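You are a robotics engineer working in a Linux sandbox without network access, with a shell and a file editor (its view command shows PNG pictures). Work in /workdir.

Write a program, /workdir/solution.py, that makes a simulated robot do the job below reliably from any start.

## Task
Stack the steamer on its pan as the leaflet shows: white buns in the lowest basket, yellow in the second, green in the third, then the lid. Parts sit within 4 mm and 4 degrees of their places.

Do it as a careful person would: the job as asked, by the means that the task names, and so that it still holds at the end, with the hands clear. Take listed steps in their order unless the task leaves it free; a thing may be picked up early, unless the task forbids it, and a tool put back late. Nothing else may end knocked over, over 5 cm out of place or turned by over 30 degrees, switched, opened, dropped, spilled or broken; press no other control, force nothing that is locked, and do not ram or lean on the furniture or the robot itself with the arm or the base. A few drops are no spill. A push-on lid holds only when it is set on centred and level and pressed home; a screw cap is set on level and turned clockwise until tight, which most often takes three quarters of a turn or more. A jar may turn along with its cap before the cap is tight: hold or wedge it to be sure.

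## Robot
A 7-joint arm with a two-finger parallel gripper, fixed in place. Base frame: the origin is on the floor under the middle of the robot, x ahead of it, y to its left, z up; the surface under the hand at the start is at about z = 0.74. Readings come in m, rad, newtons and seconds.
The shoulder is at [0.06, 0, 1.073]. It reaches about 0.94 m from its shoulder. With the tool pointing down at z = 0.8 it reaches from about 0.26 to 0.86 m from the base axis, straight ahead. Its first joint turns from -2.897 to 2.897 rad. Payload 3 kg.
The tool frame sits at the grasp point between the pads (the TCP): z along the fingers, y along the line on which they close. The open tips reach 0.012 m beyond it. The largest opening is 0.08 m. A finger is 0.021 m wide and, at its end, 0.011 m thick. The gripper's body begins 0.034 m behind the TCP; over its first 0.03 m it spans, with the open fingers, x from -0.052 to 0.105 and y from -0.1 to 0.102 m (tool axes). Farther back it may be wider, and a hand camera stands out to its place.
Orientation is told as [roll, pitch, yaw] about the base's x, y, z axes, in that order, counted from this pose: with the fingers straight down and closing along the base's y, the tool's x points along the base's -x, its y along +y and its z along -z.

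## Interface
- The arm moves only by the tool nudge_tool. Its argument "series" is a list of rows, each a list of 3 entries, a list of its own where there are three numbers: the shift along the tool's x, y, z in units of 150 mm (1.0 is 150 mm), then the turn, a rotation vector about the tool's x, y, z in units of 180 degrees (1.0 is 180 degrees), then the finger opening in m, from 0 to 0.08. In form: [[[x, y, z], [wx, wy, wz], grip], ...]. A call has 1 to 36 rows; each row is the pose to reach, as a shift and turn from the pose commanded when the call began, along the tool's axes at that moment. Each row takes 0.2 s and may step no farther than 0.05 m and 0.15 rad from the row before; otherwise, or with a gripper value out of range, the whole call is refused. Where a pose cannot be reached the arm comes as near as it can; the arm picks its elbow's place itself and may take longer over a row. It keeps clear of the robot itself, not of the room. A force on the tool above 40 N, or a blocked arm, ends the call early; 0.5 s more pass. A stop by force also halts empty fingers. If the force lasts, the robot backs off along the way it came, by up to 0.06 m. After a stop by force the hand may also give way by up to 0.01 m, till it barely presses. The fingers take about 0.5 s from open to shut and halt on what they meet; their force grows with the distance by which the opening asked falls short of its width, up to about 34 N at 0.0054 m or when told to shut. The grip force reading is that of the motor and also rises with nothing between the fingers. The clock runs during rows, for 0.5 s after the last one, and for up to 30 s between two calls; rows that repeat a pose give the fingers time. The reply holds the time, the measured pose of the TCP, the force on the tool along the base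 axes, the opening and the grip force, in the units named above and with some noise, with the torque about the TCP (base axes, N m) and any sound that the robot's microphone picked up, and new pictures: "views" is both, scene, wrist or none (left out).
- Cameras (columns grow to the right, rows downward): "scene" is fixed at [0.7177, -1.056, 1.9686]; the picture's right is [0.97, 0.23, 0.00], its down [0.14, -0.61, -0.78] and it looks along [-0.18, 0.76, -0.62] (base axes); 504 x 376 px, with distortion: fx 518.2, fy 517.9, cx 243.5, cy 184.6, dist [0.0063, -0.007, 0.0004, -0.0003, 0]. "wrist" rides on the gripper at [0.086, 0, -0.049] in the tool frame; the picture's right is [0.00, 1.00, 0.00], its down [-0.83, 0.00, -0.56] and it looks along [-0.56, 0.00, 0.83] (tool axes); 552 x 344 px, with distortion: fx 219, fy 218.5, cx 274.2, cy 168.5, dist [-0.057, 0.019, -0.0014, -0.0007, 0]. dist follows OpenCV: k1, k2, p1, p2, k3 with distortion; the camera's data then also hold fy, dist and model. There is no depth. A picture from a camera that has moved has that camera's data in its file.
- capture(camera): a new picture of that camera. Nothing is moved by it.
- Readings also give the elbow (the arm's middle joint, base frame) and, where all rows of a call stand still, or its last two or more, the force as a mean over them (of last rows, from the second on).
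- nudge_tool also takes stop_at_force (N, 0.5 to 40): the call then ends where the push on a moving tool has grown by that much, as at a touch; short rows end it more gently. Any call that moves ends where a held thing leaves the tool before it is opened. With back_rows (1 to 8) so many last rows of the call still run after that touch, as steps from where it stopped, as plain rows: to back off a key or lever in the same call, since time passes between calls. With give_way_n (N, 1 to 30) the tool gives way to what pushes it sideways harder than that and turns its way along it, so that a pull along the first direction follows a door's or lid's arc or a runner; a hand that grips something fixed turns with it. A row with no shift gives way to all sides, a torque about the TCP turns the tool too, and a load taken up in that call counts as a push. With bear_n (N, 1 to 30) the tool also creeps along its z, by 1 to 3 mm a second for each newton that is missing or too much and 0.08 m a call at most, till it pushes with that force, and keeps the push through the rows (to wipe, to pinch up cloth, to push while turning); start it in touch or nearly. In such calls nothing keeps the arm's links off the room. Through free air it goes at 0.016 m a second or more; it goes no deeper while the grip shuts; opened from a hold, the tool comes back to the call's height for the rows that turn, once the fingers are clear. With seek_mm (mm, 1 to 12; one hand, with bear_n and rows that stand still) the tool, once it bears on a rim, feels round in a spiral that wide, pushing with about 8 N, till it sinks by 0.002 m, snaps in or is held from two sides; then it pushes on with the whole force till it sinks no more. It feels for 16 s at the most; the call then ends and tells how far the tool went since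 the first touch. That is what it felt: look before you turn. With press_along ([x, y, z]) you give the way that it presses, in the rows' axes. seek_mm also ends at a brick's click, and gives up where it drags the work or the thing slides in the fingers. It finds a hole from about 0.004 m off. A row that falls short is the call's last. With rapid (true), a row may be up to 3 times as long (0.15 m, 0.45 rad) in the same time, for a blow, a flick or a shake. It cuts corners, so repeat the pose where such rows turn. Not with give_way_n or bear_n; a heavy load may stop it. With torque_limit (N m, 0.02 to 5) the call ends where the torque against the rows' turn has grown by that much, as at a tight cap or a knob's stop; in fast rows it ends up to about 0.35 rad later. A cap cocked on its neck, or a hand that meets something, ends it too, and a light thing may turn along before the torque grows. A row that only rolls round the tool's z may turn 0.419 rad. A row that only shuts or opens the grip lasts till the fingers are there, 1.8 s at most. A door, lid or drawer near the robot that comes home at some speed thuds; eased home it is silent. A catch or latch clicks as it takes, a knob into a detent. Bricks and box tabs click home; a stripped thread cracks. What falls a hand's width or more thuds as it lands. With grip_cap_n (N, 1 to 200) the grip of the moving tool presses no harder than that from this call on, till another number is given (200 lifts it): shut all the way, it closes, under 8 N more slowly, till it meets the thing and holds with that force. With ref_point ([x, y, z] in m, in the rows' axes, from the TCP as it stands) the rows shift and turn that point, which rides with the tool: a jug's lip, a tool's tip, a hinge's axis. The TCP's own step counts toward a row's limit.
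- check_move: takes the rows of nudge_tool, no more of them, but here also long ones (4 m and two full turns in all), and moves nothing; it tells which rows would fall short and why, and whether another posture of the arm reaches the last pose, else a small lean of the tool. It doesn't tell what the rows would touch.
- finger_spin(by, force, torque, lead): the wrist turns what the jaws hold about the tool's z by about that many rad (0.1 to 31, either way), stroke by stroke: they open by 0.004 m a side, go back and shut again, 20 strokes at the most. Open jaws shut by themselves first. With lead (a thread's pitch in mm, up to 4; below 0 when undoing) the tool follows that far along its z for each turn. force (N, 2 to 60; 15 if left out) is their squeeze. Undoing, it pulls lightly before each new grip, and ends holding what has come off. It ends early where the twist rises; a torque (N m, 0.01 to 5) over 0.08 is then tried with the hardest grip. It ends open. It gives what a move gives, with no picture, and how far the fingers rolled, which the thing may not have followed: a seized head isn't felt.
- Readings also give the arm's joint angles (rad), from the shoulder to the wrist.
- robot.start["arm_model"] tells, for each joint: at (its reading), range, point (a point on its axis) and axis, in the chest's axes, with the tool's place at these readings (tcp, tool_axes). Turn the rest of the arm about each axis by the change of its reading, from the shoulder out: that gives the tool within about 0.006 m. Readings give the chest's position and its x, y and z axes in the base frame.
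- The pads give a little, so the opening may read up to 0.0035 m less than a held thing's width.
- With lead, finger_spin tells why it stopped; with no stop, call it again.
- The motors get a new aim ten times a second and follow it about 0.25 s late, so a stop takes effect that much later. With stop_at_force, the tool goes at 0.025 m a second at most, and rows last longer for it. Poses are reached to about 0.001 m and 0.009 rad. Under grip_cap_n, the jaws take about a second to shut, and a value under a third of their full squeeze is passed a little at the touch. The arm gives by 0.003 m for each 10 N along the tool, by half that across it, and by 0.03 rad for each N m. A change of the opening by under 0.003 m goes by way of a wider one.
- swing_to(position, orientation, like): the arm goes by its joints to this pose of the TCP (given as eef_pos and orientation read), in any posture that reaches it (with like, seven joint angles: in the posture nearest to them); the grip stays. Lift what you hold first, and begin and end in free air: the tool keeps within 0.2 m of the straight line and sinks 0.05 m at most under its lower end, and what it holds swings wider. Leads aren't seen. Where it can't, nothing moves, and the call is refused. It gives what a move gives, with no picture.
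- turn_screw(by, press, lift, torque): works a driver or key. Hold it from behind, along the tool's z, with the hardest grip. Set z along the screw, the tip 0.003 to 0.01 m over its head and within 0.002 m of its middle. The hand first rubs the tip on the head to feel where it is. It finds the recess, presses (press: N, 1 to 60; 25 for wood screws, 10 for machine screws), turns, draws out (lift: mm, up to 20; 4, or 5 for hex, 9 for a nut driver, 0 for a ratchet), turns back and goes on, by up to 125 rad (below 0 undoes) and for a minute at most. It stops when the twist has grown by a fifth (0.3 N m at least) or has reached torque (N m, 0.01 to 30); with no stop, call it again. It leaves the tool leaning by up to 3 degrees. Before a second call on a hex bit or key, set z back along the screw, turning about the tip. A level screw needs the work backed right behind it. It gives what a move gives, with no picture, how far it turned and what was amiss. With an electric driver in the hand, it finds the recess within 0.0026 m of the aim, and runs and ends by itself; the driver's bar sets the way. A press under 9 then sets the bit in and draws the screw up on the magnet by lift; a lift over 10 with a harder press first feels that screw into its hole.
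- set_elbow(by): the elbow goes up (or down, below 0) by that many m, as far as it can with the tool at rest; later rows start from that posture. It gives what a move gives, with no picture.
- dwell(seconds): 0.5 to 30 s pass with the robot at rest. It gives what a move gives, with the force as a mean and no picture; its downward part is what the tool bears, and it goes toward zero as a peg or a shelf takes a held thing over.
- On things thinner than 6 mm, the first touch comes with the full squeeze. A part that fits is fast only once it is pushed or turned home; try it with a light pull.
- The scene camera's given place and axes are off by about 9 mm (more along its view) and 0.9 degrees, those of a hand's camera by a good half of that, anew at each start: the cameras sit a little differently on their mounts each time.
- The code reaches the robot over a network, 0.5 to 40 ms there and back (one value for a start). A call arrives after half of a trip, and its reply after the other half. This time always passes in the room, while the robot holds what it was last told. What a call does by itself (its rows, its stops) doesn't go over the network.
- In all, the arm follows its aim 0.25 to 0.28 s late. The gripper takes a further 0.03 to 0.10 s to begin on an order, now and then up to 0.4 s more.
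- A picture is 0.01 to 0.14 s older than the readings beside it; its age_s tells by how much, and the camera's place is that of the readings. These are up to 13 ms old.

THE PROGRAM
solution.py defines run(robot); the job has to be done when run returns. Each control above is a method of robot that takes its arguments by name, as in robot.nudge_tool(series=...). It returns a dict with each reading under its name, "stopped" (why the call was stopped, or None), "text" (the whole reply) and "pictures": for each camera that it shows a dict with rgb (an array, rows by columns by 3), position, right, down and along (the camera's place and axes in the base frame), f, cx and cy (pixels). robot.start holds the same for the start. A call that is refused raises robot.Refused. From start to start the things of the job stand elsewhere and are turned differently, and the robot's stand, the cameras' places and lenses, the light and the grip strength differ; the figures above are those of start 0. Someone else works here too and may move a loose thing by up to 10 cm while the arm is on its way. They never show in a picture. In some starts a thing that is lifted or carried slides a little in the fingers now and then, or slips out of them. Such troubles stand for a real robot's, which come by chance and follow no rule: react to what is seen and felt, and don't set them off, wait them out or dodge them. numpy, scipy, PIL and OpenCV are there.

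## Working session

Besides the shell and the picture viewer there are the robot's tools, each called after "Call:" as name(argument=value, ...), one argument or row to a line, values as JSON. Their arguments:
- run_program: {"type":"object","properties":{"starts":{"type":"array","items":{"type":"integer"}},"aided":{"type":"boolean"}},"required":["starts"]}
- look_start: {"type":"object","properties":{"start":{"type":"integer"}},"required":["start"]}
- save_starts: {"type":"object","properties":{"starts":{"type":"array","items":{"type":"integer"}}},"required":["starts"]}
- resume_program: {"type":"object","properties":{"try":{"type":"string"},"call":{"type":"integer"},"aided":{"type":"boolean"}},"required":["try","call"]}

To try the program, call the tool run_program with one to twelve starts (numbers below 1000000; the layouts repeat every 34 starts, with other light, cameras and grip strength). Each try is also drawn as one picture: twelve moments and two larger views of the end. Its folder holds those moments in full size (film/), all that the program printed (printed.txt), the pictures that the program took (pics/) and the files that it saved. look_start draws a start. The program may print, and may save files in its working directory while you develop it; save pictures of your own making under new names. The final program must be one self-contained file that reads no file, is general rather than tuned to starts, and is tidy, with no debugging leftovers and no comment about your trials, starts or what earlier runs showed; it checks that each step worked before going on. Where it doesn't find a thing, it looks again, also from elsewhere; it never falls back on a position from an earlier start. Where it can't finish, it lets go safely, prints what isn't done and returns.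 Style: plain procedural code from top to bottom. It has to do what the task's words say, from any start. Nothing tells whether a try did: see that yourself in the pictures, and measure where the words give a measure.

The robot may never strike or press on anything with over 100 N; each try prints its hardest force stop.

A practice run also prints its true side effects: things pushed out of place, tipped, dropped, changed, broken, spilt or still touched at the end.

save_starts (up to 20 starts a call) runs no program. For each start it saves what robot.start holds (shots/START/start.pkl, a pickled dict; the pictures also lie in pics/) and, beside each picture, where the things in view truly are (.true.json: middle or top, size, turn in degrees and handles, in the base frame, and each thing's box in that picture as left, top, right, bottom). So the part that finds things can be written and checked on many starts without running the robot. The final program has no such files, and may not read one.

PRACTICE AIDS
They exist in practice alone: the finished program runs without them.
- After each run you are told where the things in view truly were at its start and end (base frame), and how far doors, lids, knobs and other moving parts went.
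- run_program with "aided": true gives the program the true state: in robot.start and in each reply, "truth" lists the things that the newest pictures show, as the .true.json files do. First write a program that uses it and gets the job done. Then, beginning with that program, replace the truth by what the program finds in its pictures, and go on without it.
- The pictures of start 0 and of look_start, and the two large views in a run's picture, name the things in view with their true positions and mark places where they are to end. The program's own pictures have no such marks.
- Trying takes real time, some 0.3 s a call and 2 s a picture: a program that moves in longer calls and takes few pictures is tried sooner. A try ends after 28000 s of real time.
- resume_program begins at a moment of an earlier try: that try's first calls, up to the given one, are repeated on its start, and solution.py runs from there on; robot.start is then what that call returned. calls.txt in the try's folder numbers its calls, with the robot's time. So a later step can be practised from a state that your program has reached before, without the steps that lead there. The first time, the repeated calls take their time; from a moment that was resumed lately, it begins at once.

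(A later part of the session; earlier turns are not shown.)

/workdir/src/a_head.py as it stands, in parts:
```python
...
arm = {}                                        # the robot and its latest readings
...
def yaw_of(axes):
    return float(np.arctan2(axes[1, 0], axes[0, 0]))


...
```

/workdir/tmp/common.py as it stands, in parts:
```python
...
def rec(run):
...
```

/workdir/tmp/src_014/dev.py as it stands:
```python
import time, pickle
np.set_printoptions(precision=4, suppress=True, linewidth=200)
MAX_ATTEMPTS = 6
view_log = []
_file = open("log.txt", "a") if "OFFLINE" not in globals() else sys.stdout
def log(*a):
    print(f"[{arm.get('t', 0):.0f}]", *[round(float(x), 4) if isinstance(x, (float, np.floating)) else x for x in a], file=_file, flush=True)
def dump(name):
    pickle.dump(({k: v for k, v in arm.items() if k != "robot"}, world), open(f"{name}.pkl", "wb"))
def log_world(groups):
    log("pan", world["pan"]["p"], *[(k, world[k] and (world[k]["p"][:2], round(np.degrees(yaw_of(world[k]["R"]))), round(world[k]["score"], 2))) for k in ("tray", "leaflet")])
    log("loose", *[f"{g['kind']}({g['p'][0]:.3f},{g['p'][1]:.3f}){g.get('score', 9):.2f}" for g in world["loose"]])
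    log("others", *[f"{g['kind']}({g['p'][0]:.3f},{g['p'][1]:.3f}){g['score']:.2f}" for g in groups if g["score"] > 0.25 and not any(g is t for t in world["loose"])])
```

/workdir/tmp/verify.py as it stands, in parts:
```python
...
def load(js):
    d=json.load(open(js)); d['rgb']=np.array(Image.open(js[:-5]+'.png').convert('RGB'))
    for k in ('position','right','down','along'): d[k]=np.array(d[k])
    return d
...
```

```bash
cd /workdir; sed -n 1,380p src/f_job.py
```

```text
# ---------------------------------------------------------------- close looks

def not_found(thing):
    avoid(arm["joints"])
    thing["measured"] = False
    world["missed"].append((thing["kind"], thing["p"]))
    return Trouble(f"the {name_of(thing['kind'])} is not where it was")


def find_pan():
    pan = world["pan"]
    for roll, distance in ((None, 0.2), (1.5, 0.24)):
        view = look_at(pan["p"] + PAN_H * UP, distance, (0.42, 0.2, 0.0), roll)
        place = measure_pan(view, pan["p"], 0.014)
        axes = None if place is None else read_handles(view, place)
        if axes is not None:
            pan.update(p=place, R=axes)
            return
    raise not_found(pan)


def find_basket(basket):
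    """Its liner gives the pose; a slanting look at its stitches tells which way it is turned. True if they showed."""
    for leans, roll in (((0.3, 0.1, -0.1), None), ((0.0, -0.2), 1.5)):
        pose = measure_basket(look_at(basket["p"] + LINER_H * UP, 0.19, leans, roll), guesses_round(basket["p"]))
        if pose:
            break
    else:
        raise not_found(basket)
    basket.update(p=pose[0], R=pose[1])
    for roll in (None, 0.8, -0.8, 2.0, 0.0):
        axes = read_stitches(look_at(basket["p"] + 0.04 * UP, 0.25, (-0.48, -0.35, -0.2), roll), *pose)
        log("stitches", roll, axes is not None and np.degrees(yaw_of(axes)))
        if axes is not None:
            basket["R"] = axes
            return True
    return False


def find_lid(lid):
    for leans, roll in (((0.42, 0.2, 0.0), None), ((0.2, 0.0, -0.2), 1.5)):
        view = look_at(lid["p"] + LID_H * UP, 0.14, leans, roll)
        pose = measure_lid(view, lid["p"], np.eye(3), 0.016)
        if pose:
            lid.update(p=pose[0], R=pose[1])
            return
    raise not_found(lid)


def follow_top(view):
    """Measure the top basket and follow the stack if it has been shifted. True if it shows."""
    top = world["stack"][-1]
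    pose = measure_basket(view, [(top["p"], top["R"])], least=8)
    if pose is None:
        spotted = [(place, top["R"]) for kind, place, _ in spot_things(view, top["p"][2]) if kind == "basket"]
        pose = measure_basket(view, spotted, least=8)
    if pose is None or abs(pose[0][2] - top["p"][2]) > 0.015:
        return False
    if apart(pose[0], top["p"]) > 0.006:
        twist = turn_z(yaw_of(pose[1] @ top["R"].T))
        for thing in [world["pan"]] + world["stack"][:-1] + world["laid"]:
            thing["p"] = np.r_[pose[0][:2], top["p"][2]] + twist @ (thing["p"] - top["p"])
            thing["R"] = twist @ thing["R"]
    top.update(p=np.r_[pose[0][:2], top["p"][2]], R=turn_z(yaw_of(pose[1])))
    return True


def find_stray():
    """The basket or lid that has fallen on the stack, or None."""
    kind, seat, axes = next_kind(), next_seat(), basket_turns()[0]
    view = look_at(seat + LINER_H * UP, 0.2, (0.42, 0.2, 0.0))
    if kind == "basket":
        spotted = [(place, axes) for seen, place, _ in spot_things(view, seat[2]) if seen == kind]
        pose = measure_basket(view, spotted[:1] + guesses_round(seat, axes))
    else:
        pixels = project(view, plane_grid(seat + LID_H * UP, 0.04, 0.004))
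        covered = tan_share(sample(view["red"], pixels), sample(view["yellow"], pixels)).mean() > 0.5
        pose = covered and measure_lid(view, seat, axes, 0.04, np.eye(6)[:5])
    log("stray", pose and (pose[0] - seat, np.degrees(tilt_of(pose[1]))))
    if pose and pose[0][2] > seat[2] - 0.02 and apart(pose[0], seat) < RIM_R:
        return {"kind": kind, "p": pose[0], "R": pose[1]}
    return None


def stack_middle():
    """Halfway between the pan's axis and the top basket's, at that basket's height."""
    top = (world["stack"] or [world["pan"]])[-1]["p"]
    return np.r_[(top[:2] + world["pan"]["p"][:2]) / 2, top[2]]


def bun_places():
    return stack_middle() + circle(BUN_RING, LINER_H, 3) @ world["pan"]["R"].T


def in_stack(thing):
    return apart(thing["p"], world["pan"]["p"]) < RIM_R


def inspect_buns():
    """Note which buns lie right in the top basket; the others in it count as loose."""
    top, colour = world["stack"][-1], COLOURS[len(world["stack"]) - 1]
    world["loose"] = [thing for thing in world["loose"] if not in_stack(thing)]
    elsewhere = sum(thing["kind"] == colour and thing.get("score", 1) > 0.5 for thing in world["loose"])
    looks = []
    view_log.clear()
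    for distance, roll in ((0.15, None), (0.15, 2.2), (0.2, 0.7), (0.26, -0.8)):
        view = look_at(top["p"] + LINER_H * UP, distance, (0.42, 0.2, 0.0), roll)
        if follow_top(view):
            looks.append(buns_in(view, top, colour))
            if len(looks[-1]) + elsewhere >= 3:
                break
    if not looks:
        raise Trouble("the top basket is not in sight")
    world["laid"] = [bun for bun in world["laid"] if bun["kind"] != colour]
    for bun in max(looks, key=len):
        miss = min(apart(bun["p"], goal) for goal in bun_places())
        log("inspect", colour, bun["p"], miss, len(looks), view_log)
        world["laid" if not is_toppled(bun) and near_enough(miss - 0.0003) else "loose"].append(bun)


def spots_under(bun, reach):
    middle = middle_of(bun)
    return patch(np.r_[middle[:2], support_at(middle)], reach)


def measure_again(thing, views):
    """Update a thing's pose from the pictures taken on the way to it."""
    kind, view = thing["kind"], views[-1]
    if kind == "basket":
        pose = measure_basket(view, [(thing["p"], thing["R"])], least=8 if in_stack(thing) else 14)
    elif kind == "lid":
        pose = measure_lid(view, thing["p"], thing["R"], 0.012, np.eye(6)[:5 if in_stack(thing) else 2])
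    else:
        bun = None
        if is_toppled(thing) and len(views) > 1:
            bun = measure_toppled(views, kind, spots_under(thing, 0.008), thing["R"])
        bun = bun or measure_bun(view, kind, spots_under(thing, 0.018), thing["R"])
        pose = bun and (bun["p"], bun["R"])
    if pose is None:
        raise not_found(thing)
    log("seen", kind, pose[0], "moved", pose[0] - thing["p"], view_log[-1:])
    thing.update(p=pose[0], R=pose[1], measured=True)


def measure_held():
    """Update where the held basket or lid sits in the fingers."""
    view, held = photo(), arm["held"]
    place, axes = arm["p"] + arm["R"] @ held["p"], arm["R"] @ held["R"]
    x, y, z = arm["R"].T
    if held["kind"] == "basket":
        swung = [turn(angle * way) for angle, way in ((0, y), (0.15, y), (-0.15, y), (0.15, x), (-0.15, x))]
        pose = measure_basket(view, [(arm["p"] + R @ (place - arm["p"]), R @ axes) for R in swung], least=10)
    else:
        freedoms = np.array([[*way, 0, 0, 0] for way in (x, z, y)] + [[0, 0, 0, *way] for way in (x, y)])
        pose = measure_lid(view, place, axes, 0.012, freedoms)
    if pose:
        log("held", held["kind"], (pose[0] - place) @ arm["R"], np.degrees(Rotation.from_matrix(axes.T @ pose[1]).as_rotvec()))
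        held.update(p=(pose[0] - arm["p"]) @ arm["R"], R=arm["R"].T @ pose[1])
    else: log("held not seen")  # dev


# ---------------------------------------------------------------- choosing how to hold things

def righting_grips(bun):
    """Like grips_for, for a toppled bun: best across its full width, and so that the hand can swing its top upwards."""
    tilt, yaws = tilt_of(bun["R"]), np.arange(36) * np.pi / 18
    sides = turn([0, -tilt, 0]) @ all_turns(36)
    grips = [(np.array([x, 0, z]), lean, extra)
             for x, z, extra in ((0, 0.007, 0), (-0.008, 0.011, 4), (0.008, 0.011, 4))
             for lean in np.arange(-0.65, 1.0, 0.1)]

    def cost(lean):
        upwards = np.cos(yaws) if tilt < 3 else np.sign(lean)
        tilt_left = tilt - upwards * (lean - np.where(upwards > 0, RIGHTING_LEANS[0], RIGHTING_LEANS[-1]))
        askew = np.abs(np.sin(tilt) * np.sin(yaws))
        return 8 * np.maximum(tilt_left - 0.7, 0) + 2 * (1 - lean * upwards) + 20 * askew

    return (np.concatenate([BUN_WAIST * UP - sides @ tool_axes(0, lean) @ middle for middle, lean, _ in grips]),
            np.concatenate([sides @ tool_axes(0, lean) for _, lean, _ in grips]),
            np.array([cost(lean) + extra for _, lean, extra in grips]))


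def grips_for(thing):
    """Ways to hold a thing, by grip and side: the tool's places and axes in its frame, and costs."""
    kind, sides = thing["kind"], all_turns(36)
    if kind == "basket":
        sides = all_turns(WALL_FACETS, turn_z(np.pi / WALL_FACETS))
        grips = [([0, side * WALL_R, 0.039], lean, cost)
                 for side in (-1, 1) for lean, cost in ((0, 0), (0.2, 0.8), (0.45, 14))]
    elif kind == "lid":
        grips = [([0, 0, 0.039], lean, 4 * abs(lean)) for lean in (0, 0.12, 0.24, 0.36, -0.15)]
        grips.append(([0, 0, 0.04], 0.7, 4))
    else:
        grips = [(BUN_WAIST * UP - tool_axes(0, lean) @ [x, 0, z], lean, 2 * abs(lean) + extra)
                 for aside, z, extra in BUN_GRIPS for x in (-aside, aside)
                 for lean in (0, 0.1, 0.2, 0.3, 0.45, 0.6, 0.7, 0.8, 0.9, 1.0, -0.1, -0.2, -0.3, -0.4, -0.5, -0.57)]
        grips = [(offset, lean, cost) for offset, lean, cost in grips
                 if offset[2] - 0.012 * np.cos(lean) - 0.0095 * abs(np.sin(lean)) > 0.003]
    return (np.concatenate([sides @ offset for offset, _, _ in grips]),
            np.concatenate([sides @ tool_axes(0, lean) for _, lean, _ in grips]),
            np.outer([cost for _, _, cost in grips], np.ones(len(sides))))


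def openings_for(kind):
    """The opening to come in with, a narrower one for tight places, one to let go, and the width when held."""
    if kind in COLOURS:
        return 0.066, 0.055, 0.052, 0.0465
    return (0.036, 0.026, 0.026, 0.012) if kind == "basket" else (0.05, 0.04, 0.04, 0.0285)


def cost_of(places, axes, openings, rings, least=0.0003):
    """How awkward it is to come down on each pose; infinite where less than the least gap is left."""
    joints, span = posture(places, axes)
    fits = reachable(joints, span) & reachable(*posture(places + 0.04 * UP, axes))
    gap = np.zeros(len(places))
    if fits.any():
        gap[fits] = np.clip(clearance(places[fits], axes[fits], joints[fits], openings, rings), 0, 0.015)
    strain = 0.1 * np.abs(joints[:, 6] + 0.8) + 0.15 * roll_needed(joints) + 10 * np.maximum(0.27 - span, 0)
    wrists = (places - 0.26 * axes[..., 2])[:, None, :2]
    known = np.array([world["pan"]["p"][:2], arm["shoulder"][:2]] + world["area"])
    straying = 40 * np.maximum(np.linalg.norm(wrists - known, axis=2).min(axis=1) - 0.15, 0) * (axes[:, 2, 2] > -0.6)
    return np.where(gap > least, 0.007 / (gap + 0.001) + strain + straying + unease(joints), np.inf)


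def choose_grip(thing, rings, goal=None):
    """The best (cost, place, axes, opening) to take a thing with, so that it can also reach its goal.

    A goal is a place, axes, and the number of turns at which the thing looks the same.
    """
    offsets, axes, base = righting_grips(thing) if is_toppled(thing) else grips_for(thing)
    wide, narrow, release, width = openings_for(thing["kind"])
    if goal and not is_toppled(thing):
        place, pose, count = goal
        putting = cost_of(place + offsets @ pose.T, pose @ axes, [release], rings, least=0.004)
        putting = putting.reshape(len(base), count, -1).min(axis=1)
        base = base + np.tile(np.where(np.isfinite(putting), np.minimum(2 * putting, 7), 11), count)
    places, poses = thing["p"] + offsets @ thing["R"].T, thing["R"] @ axes
    cost = base.ravel() + [cost_of(places, poses, [wide, width], rings), cost_of(places, poses, [narrow], rings) + 0.4]
    which, best = np.unravel_index(cost.argmin(), cost.shape)
    return cost.min(), offsets[best], axes[best], (wide, narrow)[which]


def held_at(places, turns):
    """The tool poses that bring the held thing to these places and axes."""
    axes = turns @ arm["held"]["R"].T
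    return places - axes @ arm["held"]["p"], axes


def choose_turn(places, turns):
    """Of some poses to set the held thing down in, the best one's cost and number."""
    cost = cost_of(*held_at(places, turns), openings_for(arm["held"]["kind"])[2:3], obstacles(), least=0.003)
    return cost.min(), cost.argmin()


def upright_at(place, opening, rings):
    """The best (cost, axes) for the tool to stand upright at a place."""
    axes = all_turns(36, TOOL_DOWN)
    cost = cost_of(np.tile(place, (36, 1)), axes, [opening], rings)
    return cost.min(), axes[cost.argmin()]


# ---------------------------------------------------------------- taking and putting

def rise(height, step=0.012):
    place, axes = arm["aim"]
    place = pull_in_reach(place + height * UP, axes, margin=0.001)
    if glide(place, axes, step) and glide(place, axes, step):
        raise Trouble("the hand was stopped")


def grip(thing, goal=None):
    """Look at a thing from just above it, come down and shut the fingers on it."""
    kind, views = thing["kind"], []
    for attempt in range(4):
        cost, offset, axes, opening = choose_grip(thing, obstacles(thing), goal)
        if not np.isfinite(cost):
            if kind in COLOURS and not in_stack(thing):
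                draw_out(thing)
            raise Trouble(f"the {name_of(kind)} was out of reach or hemmed in")
        log("grip", kind, cost, offset, np.degrees(yaw_of(axes)), np.degrees(tilt_of(-axes)), opening)
        pose, before = thing["R"] @ axes, dict(thing)
        travel(pull_in_reach(thing["p"] + thing["R"] @ offset + 0.07 * UP, pose, margin=0.001), pose)
        views.append(photo())
        measure_again(thing, views)
        same_turn = np.abs(thing["R"] - before["R"]).max() < 0.1
        if same_turn and (attempt or cost < 2 or apart(before["p"], thing["p"]) < 0.002):
            break
    else:
        raise not_found(thing)
    place, pose = thing["p"] + thing["R"] @ offset, thing["R"] @ axes
    arm["grip"] = opening
    if creep(place + 0.04 * UP, pose, step=0.008, force=4) or creep(place, pose, step=0.005, force=4):
        avoid(arm["joints"])
        raise Trouble(f"the fingers met something on the way to the {name_of(kind)}")
    set_grip(0, cap=15 if kind in COLOURS else 200)
    log("closed", arm["width"], arm["p"] - place)
    if not -0.005 < openings_for(kind)[3] - arm["width"] < (0.021 if is_toppled(thing) else 0.005):
        avoid(arm["joints"])
        set_grip(opening)
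        raise Trouble(f"the fingers missed the {name_of(kind)}")
    if kind in COLOURS:
        bun, share = fit_bun(photo(), kind, spots_under(thing, 0.006), [thing["R"]])
        log("gripped", (bun["p"] - thing["p"]) @ arm["R"], share)
        thing["p"] = bun["p"] if share > 0.7 else thing["p"]
    pose = arm["R"].T @ thing["R"]
    between = (thing["p"] - arm["p"]) @ arm["R"]
    between[1] = -(offset @ axes)[1]
    arm["held"] = {"kind": kind, "p": between, "R": pose, "width": arm["width"], "toppled": is_toppled(thing)}


def release():
    """Open the fingers a little and draw them out upwards."""
    opening = openings_for(arm["held"]["kind"])[2]
    arm["held"] = None
    set_grip(opening)
    rise(0.024, step=0.003)
    rise(0.04)
    set_grip(OPEN)


def take(thing, goal=None):
    """Grip a loose thing and lift it."""
    grip(thing, goal)
    world.update(loose=without(world["loose"], thing), laid=without(world["laid"], thing))
    rise(0.02, step=0.004)
    rise(0.05)


def put(place, axes):
    """Lower the held thing to a pose until it rests, let go and rise. Returns the thing."""
    kind = arm["held"]["kind"]
    slack = 0.01 if kind in COLOURS else 0.004
    for _ in range(2):
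        tool, pose = held_at(place, axes)
        travel(pull_in_reach(tool + 0.065 * UP, pose, margin=0.001), pose)
        if kind not in COLOURS:
            measure_held()
        tool, pose = held_at(place, axes)
        if not any(creep(tool + height * UP, pose, step, force=3)
                   for height, step in ((0.045, 0.005), (0.013, 0.004), (0.003, 0.002))):
            if not glide(tool - 0.007 * UP, pose, step=0.001, force=2):
                raise Trouble(f"there is nothing under the {name_of(kind)}")
        log("touch", arm["p"] - tool)
        if arm["p"][2] < tool[2] + slack:
            release()
            return {"kind": kind, "p": place, "R": axes}
        avoid(arm["joints"])
        rise(0.05)
    raise Trouble(f"the {name_of(kind)} does not go down")


def free_spots(radius):
    """Free places on the table, between those where parts have stood, the handiest first."""
    spots = np.array([[*(a + share * (b - a)), world["table"]] for share in (0, 0.25, 0.5, 0.75, 1)
                      for a, b in itertools.combinations(world["area"], 2)]).reshape(-1, 3)
    room = np.minimum(gap_to(spots + 0.006 * UP, obstacles(), within=0.2) - radius, 0.08)
    cost = [0.3 * apart(spot, arm["p"]) + abs(apart(spot, arm["shoulder"]) - 0.56) for spot in spots] - 4 * room
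    chosen = []
    for i in np.argsort(cost):
        if room[i] > 0.008 and all(apart(spots[i], other) > 0.05 for other in chosen + world["blocked"][-4:]):
            chosen.append(spots[i])
    return chosen


def in_the_way(place, track):
    """Whether the lid would touch a bun at this place as it goes along the track."""
    return any(apart(place, point) < LID_R + BUN_R + 0.005 for point in track)


def put_aside(track=()):
    """Set the held thing down on the table, where it is easy to take again and off the lid's track."""
    kind, turns = arm["held"]["kind"], all_turns(36)
    if arm["held"]["toppled"]:
        return right_bun()
    best = (np.inf, None, None)
    for spot in free_spots(BUN_R if kind in COLOURS else RIM_R):
        cost, i = choose_turn(spot, turns)
        if kind in COLOURS:
            cost += 20 * in_the_way(spot, track)
```

```bash
cd /workdir; sed -n 380,719p src/f_job.py; sed -n 62,80p runs/059_start1120/log.txt | cut -c1-250
```

```text
            cost += 20 * in_the_way(spot, track)
            cost += 2 * min(upright_at(spot + 0.02 * UP, OPEN, obstacles(levels=COLOURS.index(kind) + 1))[0], 10)
        best = min(best, (cost, spot, turns[i]), key=lambda option: option[0])
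        if best[0] < 2.5:
            break
    if best[1] is None:
        world["blocked"] = []
        raise Trouble(f"there is no free spot for the {name_of(kind)}")
    log("aside", best[0], best[1])
    world["blocked"].append(best[1])
    world["loose"].append(put(*best[1:]))
    world["blocked"].pop()


def right_bun():
    """Swing the toppled bun's top upwards and let go as low as the hand can get, so that it rocks onto its base."""
    held, ways = arm["held"], []
    poses = [tool_axes(0, lean) @ held["R"] for lean in RIGHTING_LEANS]
    for spot in free_spots(BUN_R):
        cramped = 60 * max(0.085 - gap_to(spot + 0.006 * UP[None], obstacles())[0], 0)
        for pose in poses:
            turns = all_turns(36, pose)
            places = np.array([resting(spot, axes) for axes in turns])
            fall = max(0.008 - over_table(*held_at(places, turns)).min(), 0.003)
            cost, i = choose_turn(places + fall * UP, turns)
            cost += cramped + 100 * fall + np.interp(tilt_of(pose), (0.7, 1.05, 1.35, np.pi), (0, 3, 14, 24))
            ways.append((cost, places[i] + fall * UP, turns[i], spot))
    cost, place, axes, spot = min(ways, key=lambda way: way[0], default=[np.inf] * 4)
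    if not np.isfinite(cost):
        raise Trouble(f"there is no free spot for the {name_of(held['kind'])}")
    log("righting", cost, place, np.degrees(tilt_of(axes)), "fall", place[2] - resting(spot, axes)[2], "lean", np.degrees(tilt_of(-held_at(place, axes)[1])))
    world["blocked"].append(spot)
    tool, pose = held_at(place, axes)
    travel(pull_in_reach(tool + 0.05 * UP, pose, margin=0.001), pose)
    if creep(tool, pose, step=0.004, force=3) and arm["p"][2] > tool[2] + 0.01:
        avoid(arm["joints"])
        raise Trouble(f"the {name_of(held['kind'])} does not go down")
    release()
    world["blocked"].pop()
    world["loose"].append({"kind": held["kind"], "p": spot, "R": np.eye(3)})
    raise Trouble(f"the {name_of(held['kind'])} may have rolled")


def lid_track(bun, lid):
    """The places of the lid that draw a bun under it towards a free spot, to where it is easiest to grip."""
    under, best = np.r_[middle_of(bun)[:2], world["table"]], (np.inf, None)
    rings = obstacles(lid, *[thing for thing in world["loose"] if thing["kind"] in COLOURS])

    def fits(place):
        return apart(place, arm["shoulder"]) < LID_REACH and gap_to(place + circle(LID_R, 0), rings).min() > 0

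    starts = [place for lead in np.arange(0.035, 0.063, 0.003) for place in under + circle(lead, 0.02) if fits(place)]
    for spot, pull in itertools.product(free_spots(BUN_R) if starts else [], (0.035, 0.06, 0.09)):
        end = under + (LID_PLAY + pull) * unit(spot - under) + 0.02 * UP
        track = np.linspace(min(starts, key=lambda place: 3 * apart(place, under) + apart(place, end)), end, 6)
        shift = end - LID_PLAY * unit(end - track[0]) - 0.02 * UP - under
        if all(map(fits, track)) and gap_to((under + shift + 0.008 * UP)[None], rings)[0] > BUN_R:
            cost = choose_grip({**bun, "p": bun["p"] + shift}, rings)[0] + 40 * apart(track[0], end)
            cost += 2 * sum(in_the_way(other["p"], track) for other in world["loose"])
            best = min(best, (cost, track), key=lambda option: option[0])
    if best[1] is None:
        raise Trouble(f"the {name_of(bun['kind'])} can't be fetched from where it lies")
    log("track", best[0], under, best[1][0], best[1][-1], apart(best[1][0], under))
    return best[1]


def draw_out(bun):
    """Fetch a bun that the fingers can't get round: cup the lid over it and draw it onto open ground."""
    measure_again(bun, [look_at(middle_of(bun), 0.2, (0.6, 0.42, 0.2))])
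    lid, turns = loose("lid")[0], all_turns(72)
    track = lid_track(bun, lid)
    for other in without(world["loose"], bun):
        if other["kind"] in COLOURS and in_the_way(other["p"], track):
            if np.isfinite(choose_grip(other, obstacles(other))[0]):
                take(other)
                put_aside(track)
    find_lid(lid)
    take(lid, (track[0], np.eye(3), 36))
    cost, i = choose_turn(track[0], turns)
    if np.isfinite(cost):
        tool, pose = held_at(track[0], turns[i])
        travel(pull_in_reach(tool + 0.055 * UP, pose, margin=0.001), pose)
        measure_held()
        tool, pose = held_at(track[0], turns[i])
        if not creep(tool + 0.02 * UP, pose, step=0.004, force=3):
            creep(tool, pose, step=0.001, force=2)
        log("cupped", cost, arm["p"] - tool)
        glide(arm["p"] + track[-1] - track[0], pose, step=0.003, force=6)
        log("drawn", arm["p"] - tool)
        rise(0.04, step=0.005)
    put_aside()


# ---------------------------------------------------------------- the job

def near_enough(miss):
    """Whether a part may stay where it is; each near miss since the last headway allows a little more."""
    fine = miss < min(0.002 + 0.0003 * world["near_misses"], 0.0031)
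    world["near_misses"] += not fine and miss < 0.004
    return fine


def next_kind():
    """The kind of part that the leaflet asks for next."""
    level = len(world["stack"])
    if level and still_needed(COLOURS[level - 1]):
        return COLOURS[level - 1]
    return "basket" if level < 3 else "lid"


def next_seat():
    """Where the underside of the next basket, or of the lid, belongs."""
    return np.r_[stack_middle()[:2], world["table"] + PAN_SEAT + BASKET_SEAT * len(world["stack"])]


def basket_turns():
    return all_turns(2, world["pan"]["R"] @ turn_z(np.pi / 2))


def clear_shadow():
    """Move buns that lie in a loose basket, or that would be hard to reach behind the taller stack."""
    level = len(world["stack"])
    for bun in [thing for thing in world["loose"] if thing["kind"] in COLOURS]:
        def cost_at(levels):
            used_up = COLOURS[level:min(levels, COLOURS.index(bun["kind"]))]
            gone = [thing for thing in world["loose"] if thing["kind"] in used_up]
            return choose_grip(bun, obstacles(bun, *gone, levels=levels))[0]

        costs = [cost_at(levels) for levels in range(level, COLOURS.index(bun["kind"]) + 2)]
        last_chance = costs[-1] > costs[0] + 2.5 and min(costs[1:]) > costs[0] + 0.3
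        if last_chance or support_at(bun["p"]) > world["table"] + TRAY_FLOOR:
            log("shadow", np.array(costs))
            take(bun)
            put_aside()


def make_room(thing):
    """If the fingers have hardly any room round a thing, move the neighbour that is in their way."""
    def effort(part, *gone):
        return choose_grip(part, obstacles(part, *gone))[0]

    now = effort(thing)
    if now < 6:
        return
    in_sight = world["loose"] + [bun for bun in world["laid"] if bun["kind"] == thing["kind"]]
    for other in sorted(without(in_sight, thing), key=lambda other: apart(other["p"], thing["p"]))[:4]:
        if max(effort(thing, other), effort(other)) < now - 4:
            log("room", other["kind"], other["p"], now)
            if other["kind"] == "basket":
                find_basket(other)
            take(other)
            put_aside()
            return


def take_off(thing):
    """Move a basket or lid that lies wrongly on the stack to the table, and check the buns under it."""
    take(thing)
    put_aside()
    if world["stack"]:
        inspect_buns()


def add_basket():
    if not world["stack"]:
        find_pan()
    clear_shadow()
    basket = min(loose("basket"), key=lambda thing: apart(thing["p"], world["pan"]["p"]))
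    turn_known = find_basket(basket)
    make_room(basket)
    if not turn_known:
        take(basket)
        put_aside()
        return
    seat, turns = next_seat(), basket_turns()
    take(basket, (seat, turns[0], 2))
    cost, best = choose_turn(seat, turns)
    if not np.isfinite(cost):
        put_aside()
        return
    basket = put(seat, turns[best])
    world["loose"].append(basket)
    view = look_at(seat + LINER_H * UP, 0.15, (0.42, 0.2, 0.0))
    pose = measure_basket(view, guesses_round(seat, basket["R"]))
    if pose is None:
        raise Trouble("the basket is not on the stack")
    basket.update(p=pose[0], R=pose[1])
    log("placed basket", pose[0] - seat, np.degrees(tilt_of(pose[1])))
    if apart(pose[0], seat) < 0.005 and abs(pose[0][2] - seat[2]) < 0.0025 and tilt_of(pose[1]) < np.radians(2):
        basket.update(p=np.r_[pose[0][:2], seat[2]], R=turn_z(yaw_of(pose[1])))
        world["stack"].append(world["loose"].pop())
    else:
        take_off(basket)


def top_is_askew():
    top = world["stack"][-1]
    twist = wrap(yaw_of(top["R"] @ basket_turns()[0].T), np.pi)
    return not near_enough(max(apart(top["p"], world["pan"]["p"]), 0.05 * abs(twist)))


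def centre_top():
    """Slide the top basket, with what is in it, onto the pan's axis."""
    top = world["stack"][-1]
    log("centring", top["p"] - world["pan"]["p"])
    axes = max(basket_turns(), key=lambda axes: np.trace(axes.T @ top["R"]))
    grip(top)
    glide(*held_at(np.r_[world["pan"]["p"][:2], top["p"][2]], axes), step=0.001, force=8)
    release()
    top["R"] = axes
    inspect_buns()


def add_bun(colour):
    top = world["stack"][-1]["p"]
    bun = min(loose(colour), key=lambda thing: apart(thing["p"], top))
    make_room(bun)
    others = [thing for thing in world["laid"] + without(world["loose"], bun)
              if thing["kind"] == colour and in_stack(thing)]
    free = [goal for goal in bun_places() if all(apart(goal, other["p"]) > 0.03 for other in others)]
    goal = min(free, key=lambda place: apart(place, bun["p"])) if in_stack(bun) else free[0]
    take(bun, (goal, world["pan"]["R"], 36))
    turns = all_turns(180)
    cost, best = choose_turn(goal, turns)
    log("put cost", cost)
    if np.isfinite(cost):
        world["laid"].append(put(goal, turns[best]))
        inspect_buns()
    else:
        put_aside()


def knob_height(lid):
    """How far the lid's knob stands above where it should, felt with the fingertips."""
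    knob = lid["p"] + (KNOB_H + 0.012) * UP
    pose = upright_at(knob + 0.01 * UP, 0, obstacles())[1]
    travel(knob + 0.025 * UP, pose)
    set_grip(0.004)
    creep(knob + 0.008 * UP, pose, step=0.003, force=3)
    glide(knob - 0.006 * UP, pose, step=0.001, force=2)
    height = arm["p"][2] - knob[2]
    rise(0.04)
    set_grip(OPEN)
    return height


def add_lid():
    lid = loose("lid")[0]
    find_lid(lid)
    make_room(lid)
    seat, turns = next_seat(), all_turns(4, world["pan"]["R"])
    take(lid, (seat, turns[0], 4))
    lid = put(seat, turns[choose_turn(seat, turns)[1]])
    world["loose"].append(lid)
    find_lid(lid)
    twist, height = wrap(yaw_of(lid["R"] @ turns[0].T), np.pi / 2), knob_height(lid)
    log("placed lid", lid["p"] - seat, np.degrees(twist), height)
    if near_enough(max(apart(lid["p"], world["pan"]["p"]) - 0.0005, 0.05 * abs(twist), height)):
        world["laid"].append(world["loose"].pop())
    else:
        lid["p"] = lid["p"] + max(height, 0) * UP
        take_off(lid)


def next_step():
    kind = next_kind()
    if world["stack"] and top_is_askew():
        centre_top()
    elif kind == "basket":
        add_basket()
    elif kind == "lid":
        add_lid()
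    else:
        add_bun(kind)


def free_hand():
    """After a trouble: get clear, and set down whatever is still held."""
    if arm["held"]:
        put_aside()
    else:
        rise(0.07 if arm["p"][2] < world["table"] + 0.3 else 0.0, step=0.006)
        set_grip(OPEN)


def recover():
    """After a trouble: free the hand and see what is on the stack."""
    free_hand()
    if world["pan"] is None or "R" not in world["pan"]:
        return
    stray = None if next_kind() in COLOURS else find_stray()
    world["loose"] = [thing for thing in world["loose"] if thing["kind"] in COLOURS or not in_stack(thing)]
    if stray:
        world["loose"].append(stray)
        take_off(stray)
    elif world["stack"]:
        inspect_buns()


def withdraw():
    """End with an empty hand, well above the work; what is still held is set down on what lies under it."""
    with contextlib.suppress(Trouble, arm["robot"].Refused):
        free_hand()
    with contextlib.suppress(Trouble, arm["robot"].Refused):
        if arm["held"]:
            glide(np.r_[arm["p"][:2], world["table"]], arm["R"], step=0.004, force=3)
            release()
    with contextlib.suppress(Trouble, arm["robot"].Refused):
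        view_from(azimuth_of(arm["p"]), 0.49)


def run(robot):
    robot = Recorder(robot)  # dev
    arm.update(robot=robot, grip=OPEN, held=None, failed=[])
    take_reading(robot.start)
    arm["aim"] = (arm["p"], arm["R"])
    arm["shoulder"] = np.array(robot.start["chest position"]) + robot.start["arm_model"]["point"][0]
    world.update(mount=np.zeros(6), table=0.74, pan=None, tray=None, leaflet=None,
                 loose=[], stack=[], laid=[], area=[], missed=[], blocked=[], near_misses=0)
    most, stalls, troubles, surveyed = 0, 0, 0, False
    if "RESUME" in globals(): most, troubles, surveyed = RESUME()  # dev
    while still_needed("lid") and stalls < MAX_STALLS:
        try:
            if not surveyed:
                if troubles:
                    recover()
                survey(offset=np.radians((0, 8, -8)[troubles % 3]))
                surveyed = True
            next_step()
        except (Trouble, robot.Refused, ValueError) as trouble:
            print(f"Looking again: {trouble}.")
            log("TROUBLE", trouble); dump(f"trouble{troubles}")
            troubles, surveyed = troubles + 1, False
        count = len(world["stack"]) + len(world["laid"])
        stalls += 1
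        if count > most:
            most, stalls, world["near_misses"], world["blocked"], arm["failed"] = count, 0, 0, [], []
    withdraw()
    missing = [f"{still_needed(kind)} {name_of(kind)}(s)" for kind in KINDS if still_needed(kind)]
    print(f"Not done. Not in place: {', '.join(missing)}." if missing else "The steamer is stacked.")
[335] #188 liner follow_top 20 21
[335] #188 inspect white [0.2046 0.3828 0.812 ] 0.001 4 [(0.86, 0.51), (0.67, 0.5), (0.4, 0.15, 0.44, 93, -60, 0.54, 122, -30), (0.83, 0.42), (0.69, 0.48), (0.43, 0.16, 0.51, 93, -105, 0.54, 65, -120), (0.65, 0.51), (0.88, 0.5), (0.53, 0.47), (0.75, 
[335] #188 inspect white [0.2361 0.4376 0.812 ] 0.0013 4 [(0.86, 0.51), (0.67, 0.5), (0.4, 0.15, 0.44, 93, -60, 0.54, 122, -30), (0.83, 0.42), (0.69, 0.48), (0.43, 0.16, 0.51, 93, -105, 0.54, 65, -120), (0.65, 0.51), (0.88, 0.5), (0.53, 0.47), (0.75,
[346] #192 seen white [0.6829 0.6707 0.7396] moved [ 0.0072 -0.002   0.    ] [(1.0, 0.54)]
[346] #192 track 6.572 [0.6829 0.6707 0.7396] [0.6628 0.642  0.7596] [0.636  0.6046 0.7596] 0.035
[356] #195 lid [0.2294 0.6157 0.7396] 0.0 1.0
[356] #195 grip lid 6.6835 [0.   0.   0.04] -170.0 40.107 0.05
[360] #198 lid [0.2293 0.6154 0.7396] 0.0 1.0
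[360] #198 seen lid [0.2293 0.6154 0.7396] moved [-0.0002 -0.0003  0.    ] [(1.0, 0.54)]
[367] #201 closed 0.0286 [-0.0009  0.0012 -0.    ]
[370] #203 way 5 0.0034 0.4369 [[0.227, 0.615, 0.895], [0.227, 0.615, 0.895], [0.664, 0.642, 0.895], [0.664, 0.642, 0.895], [0.664, 0.642, 0.855]]
[374] #205 REFUSED it found no way there; nothing moved [ 0.8458  1.1365  0.      0.9182 -0.6994  0.5845 -2.0619]
[374] #205 TROUBLE the arm was held up
[374] #205 aside 0.4564 [0.2422 0.6138 0.7396]
[374] #205 way 5 0.0006 0.2383 [[0.48, 0.635, 0.857], [0.48, 0.635, 0.857], [0.243, 0.613, 0.857], [0.243, 0.613, 0.857], [0.243, 0.613, 0.845]]
[378] #208 lid [0.2428 0.6134 0.8043] 0.3461 1.0
[378] #208 held lid [0.0001 0.     0.0002] [0.1701 0.1243 0.0888]
[386] #212 stopped stopped in row 6: the force on the tool changed by as much as was asked; the commanded pos [0.2425 0.6137 0.7797] [0.0, 0.4, -1.0] 2
[386] #212 touch [-0.      0.0004  0.    ]
```

View /workdir/runs/059_start1120/film.png

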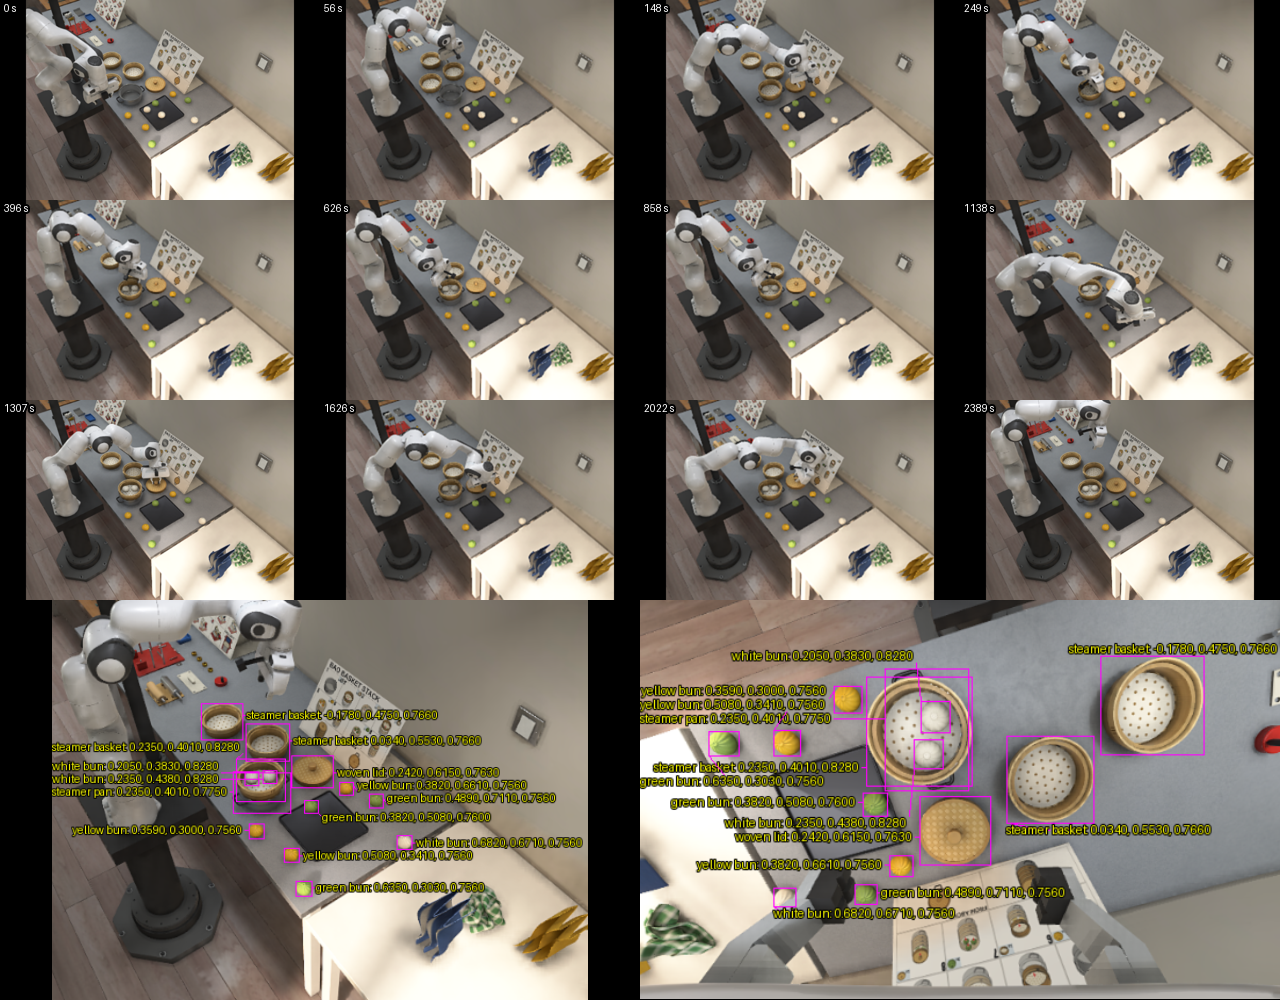

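```bash
cd /workdir; sed -n 200,208p runs/059_start1120/calls.txt | cut -c1-400; grep -h REFUSED runs/0[3-5]*/log.txt | grep -v "^$" | cut -c1-160 | sort | uniq | wc -l; grep -c REFUSED runs/0[3-5]*/log.txt | grep -v ":0"
```

```text
200 365.3 s nudge_tool
201 366.6 s nudge_tool
202 368.6 s nudge_tool
203 370.3 s nudge_tool
204 371.3 s swing_to
205 374.1 s swing_to
206 376.4 s swing_to
207 377.5 s dwell
208 377.5 s capture
32
runs/031_start70/log.txt:7
runs/041_start159/log.txt:1
runs/045_start205/log.txt:2
runs/046_start197/log.txt:1
runs/052_start270/log.txt:1
runs/053_start270/log.txt:1
runs/056_start276/log.txt:1
runs/059_start1120/log.txt:18
```

```bash
cd /workdir; cat tmp/common.py | head -40; cat > tmp/w4.py <<'E'
exec(open('tmp/common.py').read())
import pickle
a,w=pickle.load(open('runs/059_start1120/trouble1.pkl','rb'))
print(w['leaflet'], w['tray']['p'], yaw_of(w['tray']['R']))
L=w['leaflet']
for p in ([0.6829,0.6707,0.74],[0.664,0.642,0.74],[0.489,0.711,.74],[0.48,0.635,.74],[0.635,0.303,.74]):
    print(p,(np.array(p)-L['p'])@L['R'])
print(a['shoulder'], a['joints'])
E
python3 tmp/w4.py | head -30; grep -h REFUSED runs/041*/log.txt runs/045*/log.txt runs/046*/log.txt runs/052*/log.txt runs/053*/log.txt runs/056*/log.txt | cut -c1-170; grep -n "track\|cupped\|drawn" runs/059_start1099/log.txt | cut -c1-200
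```

```text
OFFLINE=1
import sys,glob,pickle,time,json; sys.path.insert(0,'/workdir/tmp')
from truth import truth
exec(''.join(open('/workdir/src/'+f).read() for f in ('a_head.py','dev.py','b_see.py','c_measure.py','d_move.py','e_survey.py','f_job.py')))
arm["shoulder"]=np.array([0.06,0,1.073]); arm["failed"]=[]
world.update(mount=np.zeros(6), table=0.74, pan=None, tray=None, leaflet=None, loose=[], stack=[], laid=[], spots=[], missed=[], blocked=[], near_misses=0, area=[])
GAINS={}; world['gains']=np.ones(3,np.float32)
def pic(run,n):
    if run not in GAINS:
        first=[k for k in nums(run) if k>0][0]; GAINS[run]=white_balance({'rgb':cv2.imread(f'/workdir/runs/{run}/pics/{first:03d}_wrist.png')[...,::-1]})
    world['gains']=GAINS[run]
    d=json.load(open(f'/workdir/runs/{run}/pics/{n:03d}_wrist.json')); d['rgb']=cv2.imread(f'/workdir/runs/{run}/pics/{n:03d}_wrist.png')[...,::-1].copy(); return d
def V(run,n,op=0.08):
    p=pic(run,n); A=np.array([p[k] for k in ("right","down","along")]).T@np.array([[0, 1, 0], [-CAMERA_ALONG[2], 0, CAMERA_ALONG[0]], CAMERA_ALONG]); v=make_view(p,np.array(p["position"])-A@CAMERA_AT,op); return v
def nums(run): return sorted(int(f.split('/')[-1][:-10]) for f in glob.glob(f'/workdir/runs/{run}/pics/*_wrist.png'))
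def calib(run):
    import re
    l=[l for l in open(f'/workdir/runs/{run}/printed.txt') if 'calibration' in l][-1]
    x=np.array(l.split('[')[2].split(']')[0].split(),float); world.update(mount=x[:6],table=x[8]); return x
def rec(run):
    f=open(f'/workdir/runs/{run}/record.pkl','rb'); out=[]
    while True:
        try: out.append(pickle.load(f))
        except EOFError: break
    caps=[r for r in out if r['name']=='capture']; files=sorted((int(f.split('/')[-1].split('_')[0]),f) for f in glob.glob(f'/workdir/runs/{run}/pics/*.png') if not f.split('/')[-1].startswith('000'))
    files=files[max(len(files)-len(caps),0):]
    for r,(n,f) in zip(caps,files): r['pic']=n; r['cam']=f[-9:-4]
    return out
def things(r):
    t=r['reply'].get('truth') or []
    return t['things'] if isinstance(t,dict) else t
def restore(r):
    arm["failed"]=[]
    arm.update(r['arm']); world.update(r['world'])
def RV(run,r):
    restore(r); p=pic(run,r['pic']); v=make_view(p,r['arm']['p'],r['arm']['width']); return v
{'p': array([0.2202, 0.726 , 0.7396]), 'R': array([[-0.0415, -0.9991,  0.    ],
       [ 0.9991, -0.0415,  0.    ],
       [ 0.    ,  0.    ,  1.    ]])} [0.4652 0.501  0.7396] 0.0
[0.6829, 0.6707, 0.74] [-0.0744 -0.46    0.0004]
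[0.664, 0.642, 0.74] [-0.1023 -0.4399  0.0004]
[0.489, 0.711, 0.74] [-0.0261 -0.2679  0.0004]
[0.48, 0.635, 0.74] [-0.1017 -0.2558  0.0004]
[0.635, 0.303, 0.74] [-0.4398 -0.3969  0.0004]
[0.0599 0.0001 1.0728] [ 0.981  0.913  0.017  1.234 -0.052  0.965 -0.63 ]
[143] #103 REFUSED it found no way there; nothing moved [ 2.0249  0.0417  0.      2.5113 -1.0875  0.2504  1.4854]
[308] #178 REFUSED it found no way there; nothing moved [-0.072  -0.0552  0.      2.7709  1.2195  0.6174 -2.3876]
[720] #418 REFUSED it found no way there; nothing moved [-0.123   0.1952  0.      2.5719 -0.5116  0.7992 -3.5243]
[157] #93 REFUSED it found no way there; nothing moved [ 2.1558  0.5306  0.      2.3663 -1.3248  1.5587 -0.2451]
[921] #376 REFUSED it found no way there; nothing moved [ 2.0567 -0.1146  0.      2.6912 -1.1715  0.2519  1.5997]
[766] #292 REFUSED it found no way there; nothing moved [ 0.8675  1.1483  0.      1.0365 -0.1926  0.264  -2.8942]
[205] #133 REFUSED it found no way there; nothing moved [1.0316 0.9523 0.     0.936  0.6133 2.0261 0.7487]
124:[602] #352 track 8.745 [0.6443 0.7033 0.7399] [0.6323 0.6704 0.7599] [0.6043 0.6051 0.7599] 0.035
141:[680] #395 cupped 1.1259 [-0.      0.0004 -0.0005]
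142:[686] #396 drawn [-0.0268 -0.0648 -0.0003]
```

```bash
cd /workdir; ls runs/059_start1120/film; python3 - <<'E'
import pickle,glob
print(open('/workdir/runs/059_start1120/printed.txt').read()[:600])
E
```

```text
00_0s.png
01_56s.png
02_148s.png
03_249s.png
04_396s.png
05_626s.png
06_858s.png
07_1138s.png
08_1307s.png
09_1626s.png
10_2022s.png
11_2389s.png
Looking again: test push of white.
Looking again: the arm was held up.
Looking again: the arm was held up.
Looking again: the arm was held up.
Looking again: the arm was held up.
Looking again: the arm was held up.
Looking again: the arm was held up.
Looking again: the arm was held up.
Looking again: the arm was held up.
Looking again: the arm was held up.
Looking again: the arm was held up.
Looking again: the arm was held up.
Looking again: the arm was held up.
Looking again: the arm was held up.
Looking again: the arm was held up.
Looking again: the arm was held up.
Looking again: the arm wa
```

```bash
cd /workdir; cat src/dev.py; cat > tmp/w5.py <<'E'
exec(open('tmp/common.py').read())
np.set_printoptions(precision=3,suppress=True,linewidth=200)
for run in ['059_start1099','059_start1120','059_start1119','058_start276','057_start276']:
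    try: R=rec(run)
    except Exception as e: print(run,e); continue
    n=0
    for r in R:
        if r['name']=='swing_to':
            k=r.get('args') or r.get('kw') or r.get('arguments')
            j=np.array(k['like'])
            if j[1]>0.98 and n<12:
                n+=1; print(run,j,np.array(k['position']),bool(r['arm'].get('held')), round(np.linalg.norm(np.array(k['position'])-arm['shoulder']),3))
E
python3 tmp/w5.py | cut -c1-200 | head -70
```

```text
import time, pickle
np.set_printoptions(precision=4, suppress=True, linewidth=200)
view_log = []
_file = open("log.txt", "a") if "OFFLINE" not in globals() else sys.stdout
def log(*a):
    print(f"[{arm.get('t', 0):.0f}] #{arm.get('n', 0)}", *[round(float(x), 4) if isinstance(x, (float, np.floating)) else x for x in a], file=_file, flush=True)
def dump(name):
    pickle.dump(({k: v for k, v in arm.items() if k != "robot"}, world), open(f"{name}.pkl", "wb"))
def log_world(groups):
    log("pan", world["pan"]["p"], *[(k, world[k] and (world[k]["p"][:2], round(np.degrees(yaw_of(world[k]["R"]))))) for k in ("tray", "leaflet")])
    log("loose", *[f"{g['kind']}({g['p'][0]:.3f},{g['p'][1]:.3f}){g.get('score', 9):.2f}" for g in world["loose"]])
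    log("others", *[f"{g['kind']}({g['p'][0]:.3f},{g['p'][1]:.3f}){g['score']:.2f}" for g in groups if g["score"] > 0.25 and not any(g is t for t in world["loose"])])
import copy, sys
class Recorder:
    def __init__(self, robot):
        self.robot, self.start, self.Refused, self.n, self.file = robot, robot.start, robot.Refused, 0, open("record.pkl", "ab")
    def __getattr__(self, name):
        def call(**k):
            reply = getattr(self.robot, name)(**k); self.n += 1; arm["n"] = self.n
            frame, names = sys._getframe(1), []
            while frame and frame.f_code.co_name != "run": names.append(frame.f_code.co_name); frame = frame.f_back
            row = {"n": self.n, "name": name, "by": names, "reply": {a: b for a, b in reply.items() if a not in ("pictures", "text")}}
            if name == "capture": row.update(arm={a: b for a, b in arm.items() if a != "robot"}, world=world)
            else: row["args"] = k
            if "truth" in reply: arm["truth"] = reply["truth"]
            pickle.dump(row, self.file); self.file.flush()
            if reply.get("stopped") and k.get("stop_at_force") != 2 and name != "capture": self.capture(camera="wrist"); self.capture(camera="scene")
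            return reply
        return callTraceback (most recent call last):
  File "/workdir/tmp/w5.py", line 12, in <module>
    n+=1; print(run,j,np.array(k['position']),bool(r['arm'].get('held')), round(np.linalg.norm(np.array(k['position'])-arm['shoulder']),3))
                                                   ~^^^^^^^
KeyError: 'arm'
```

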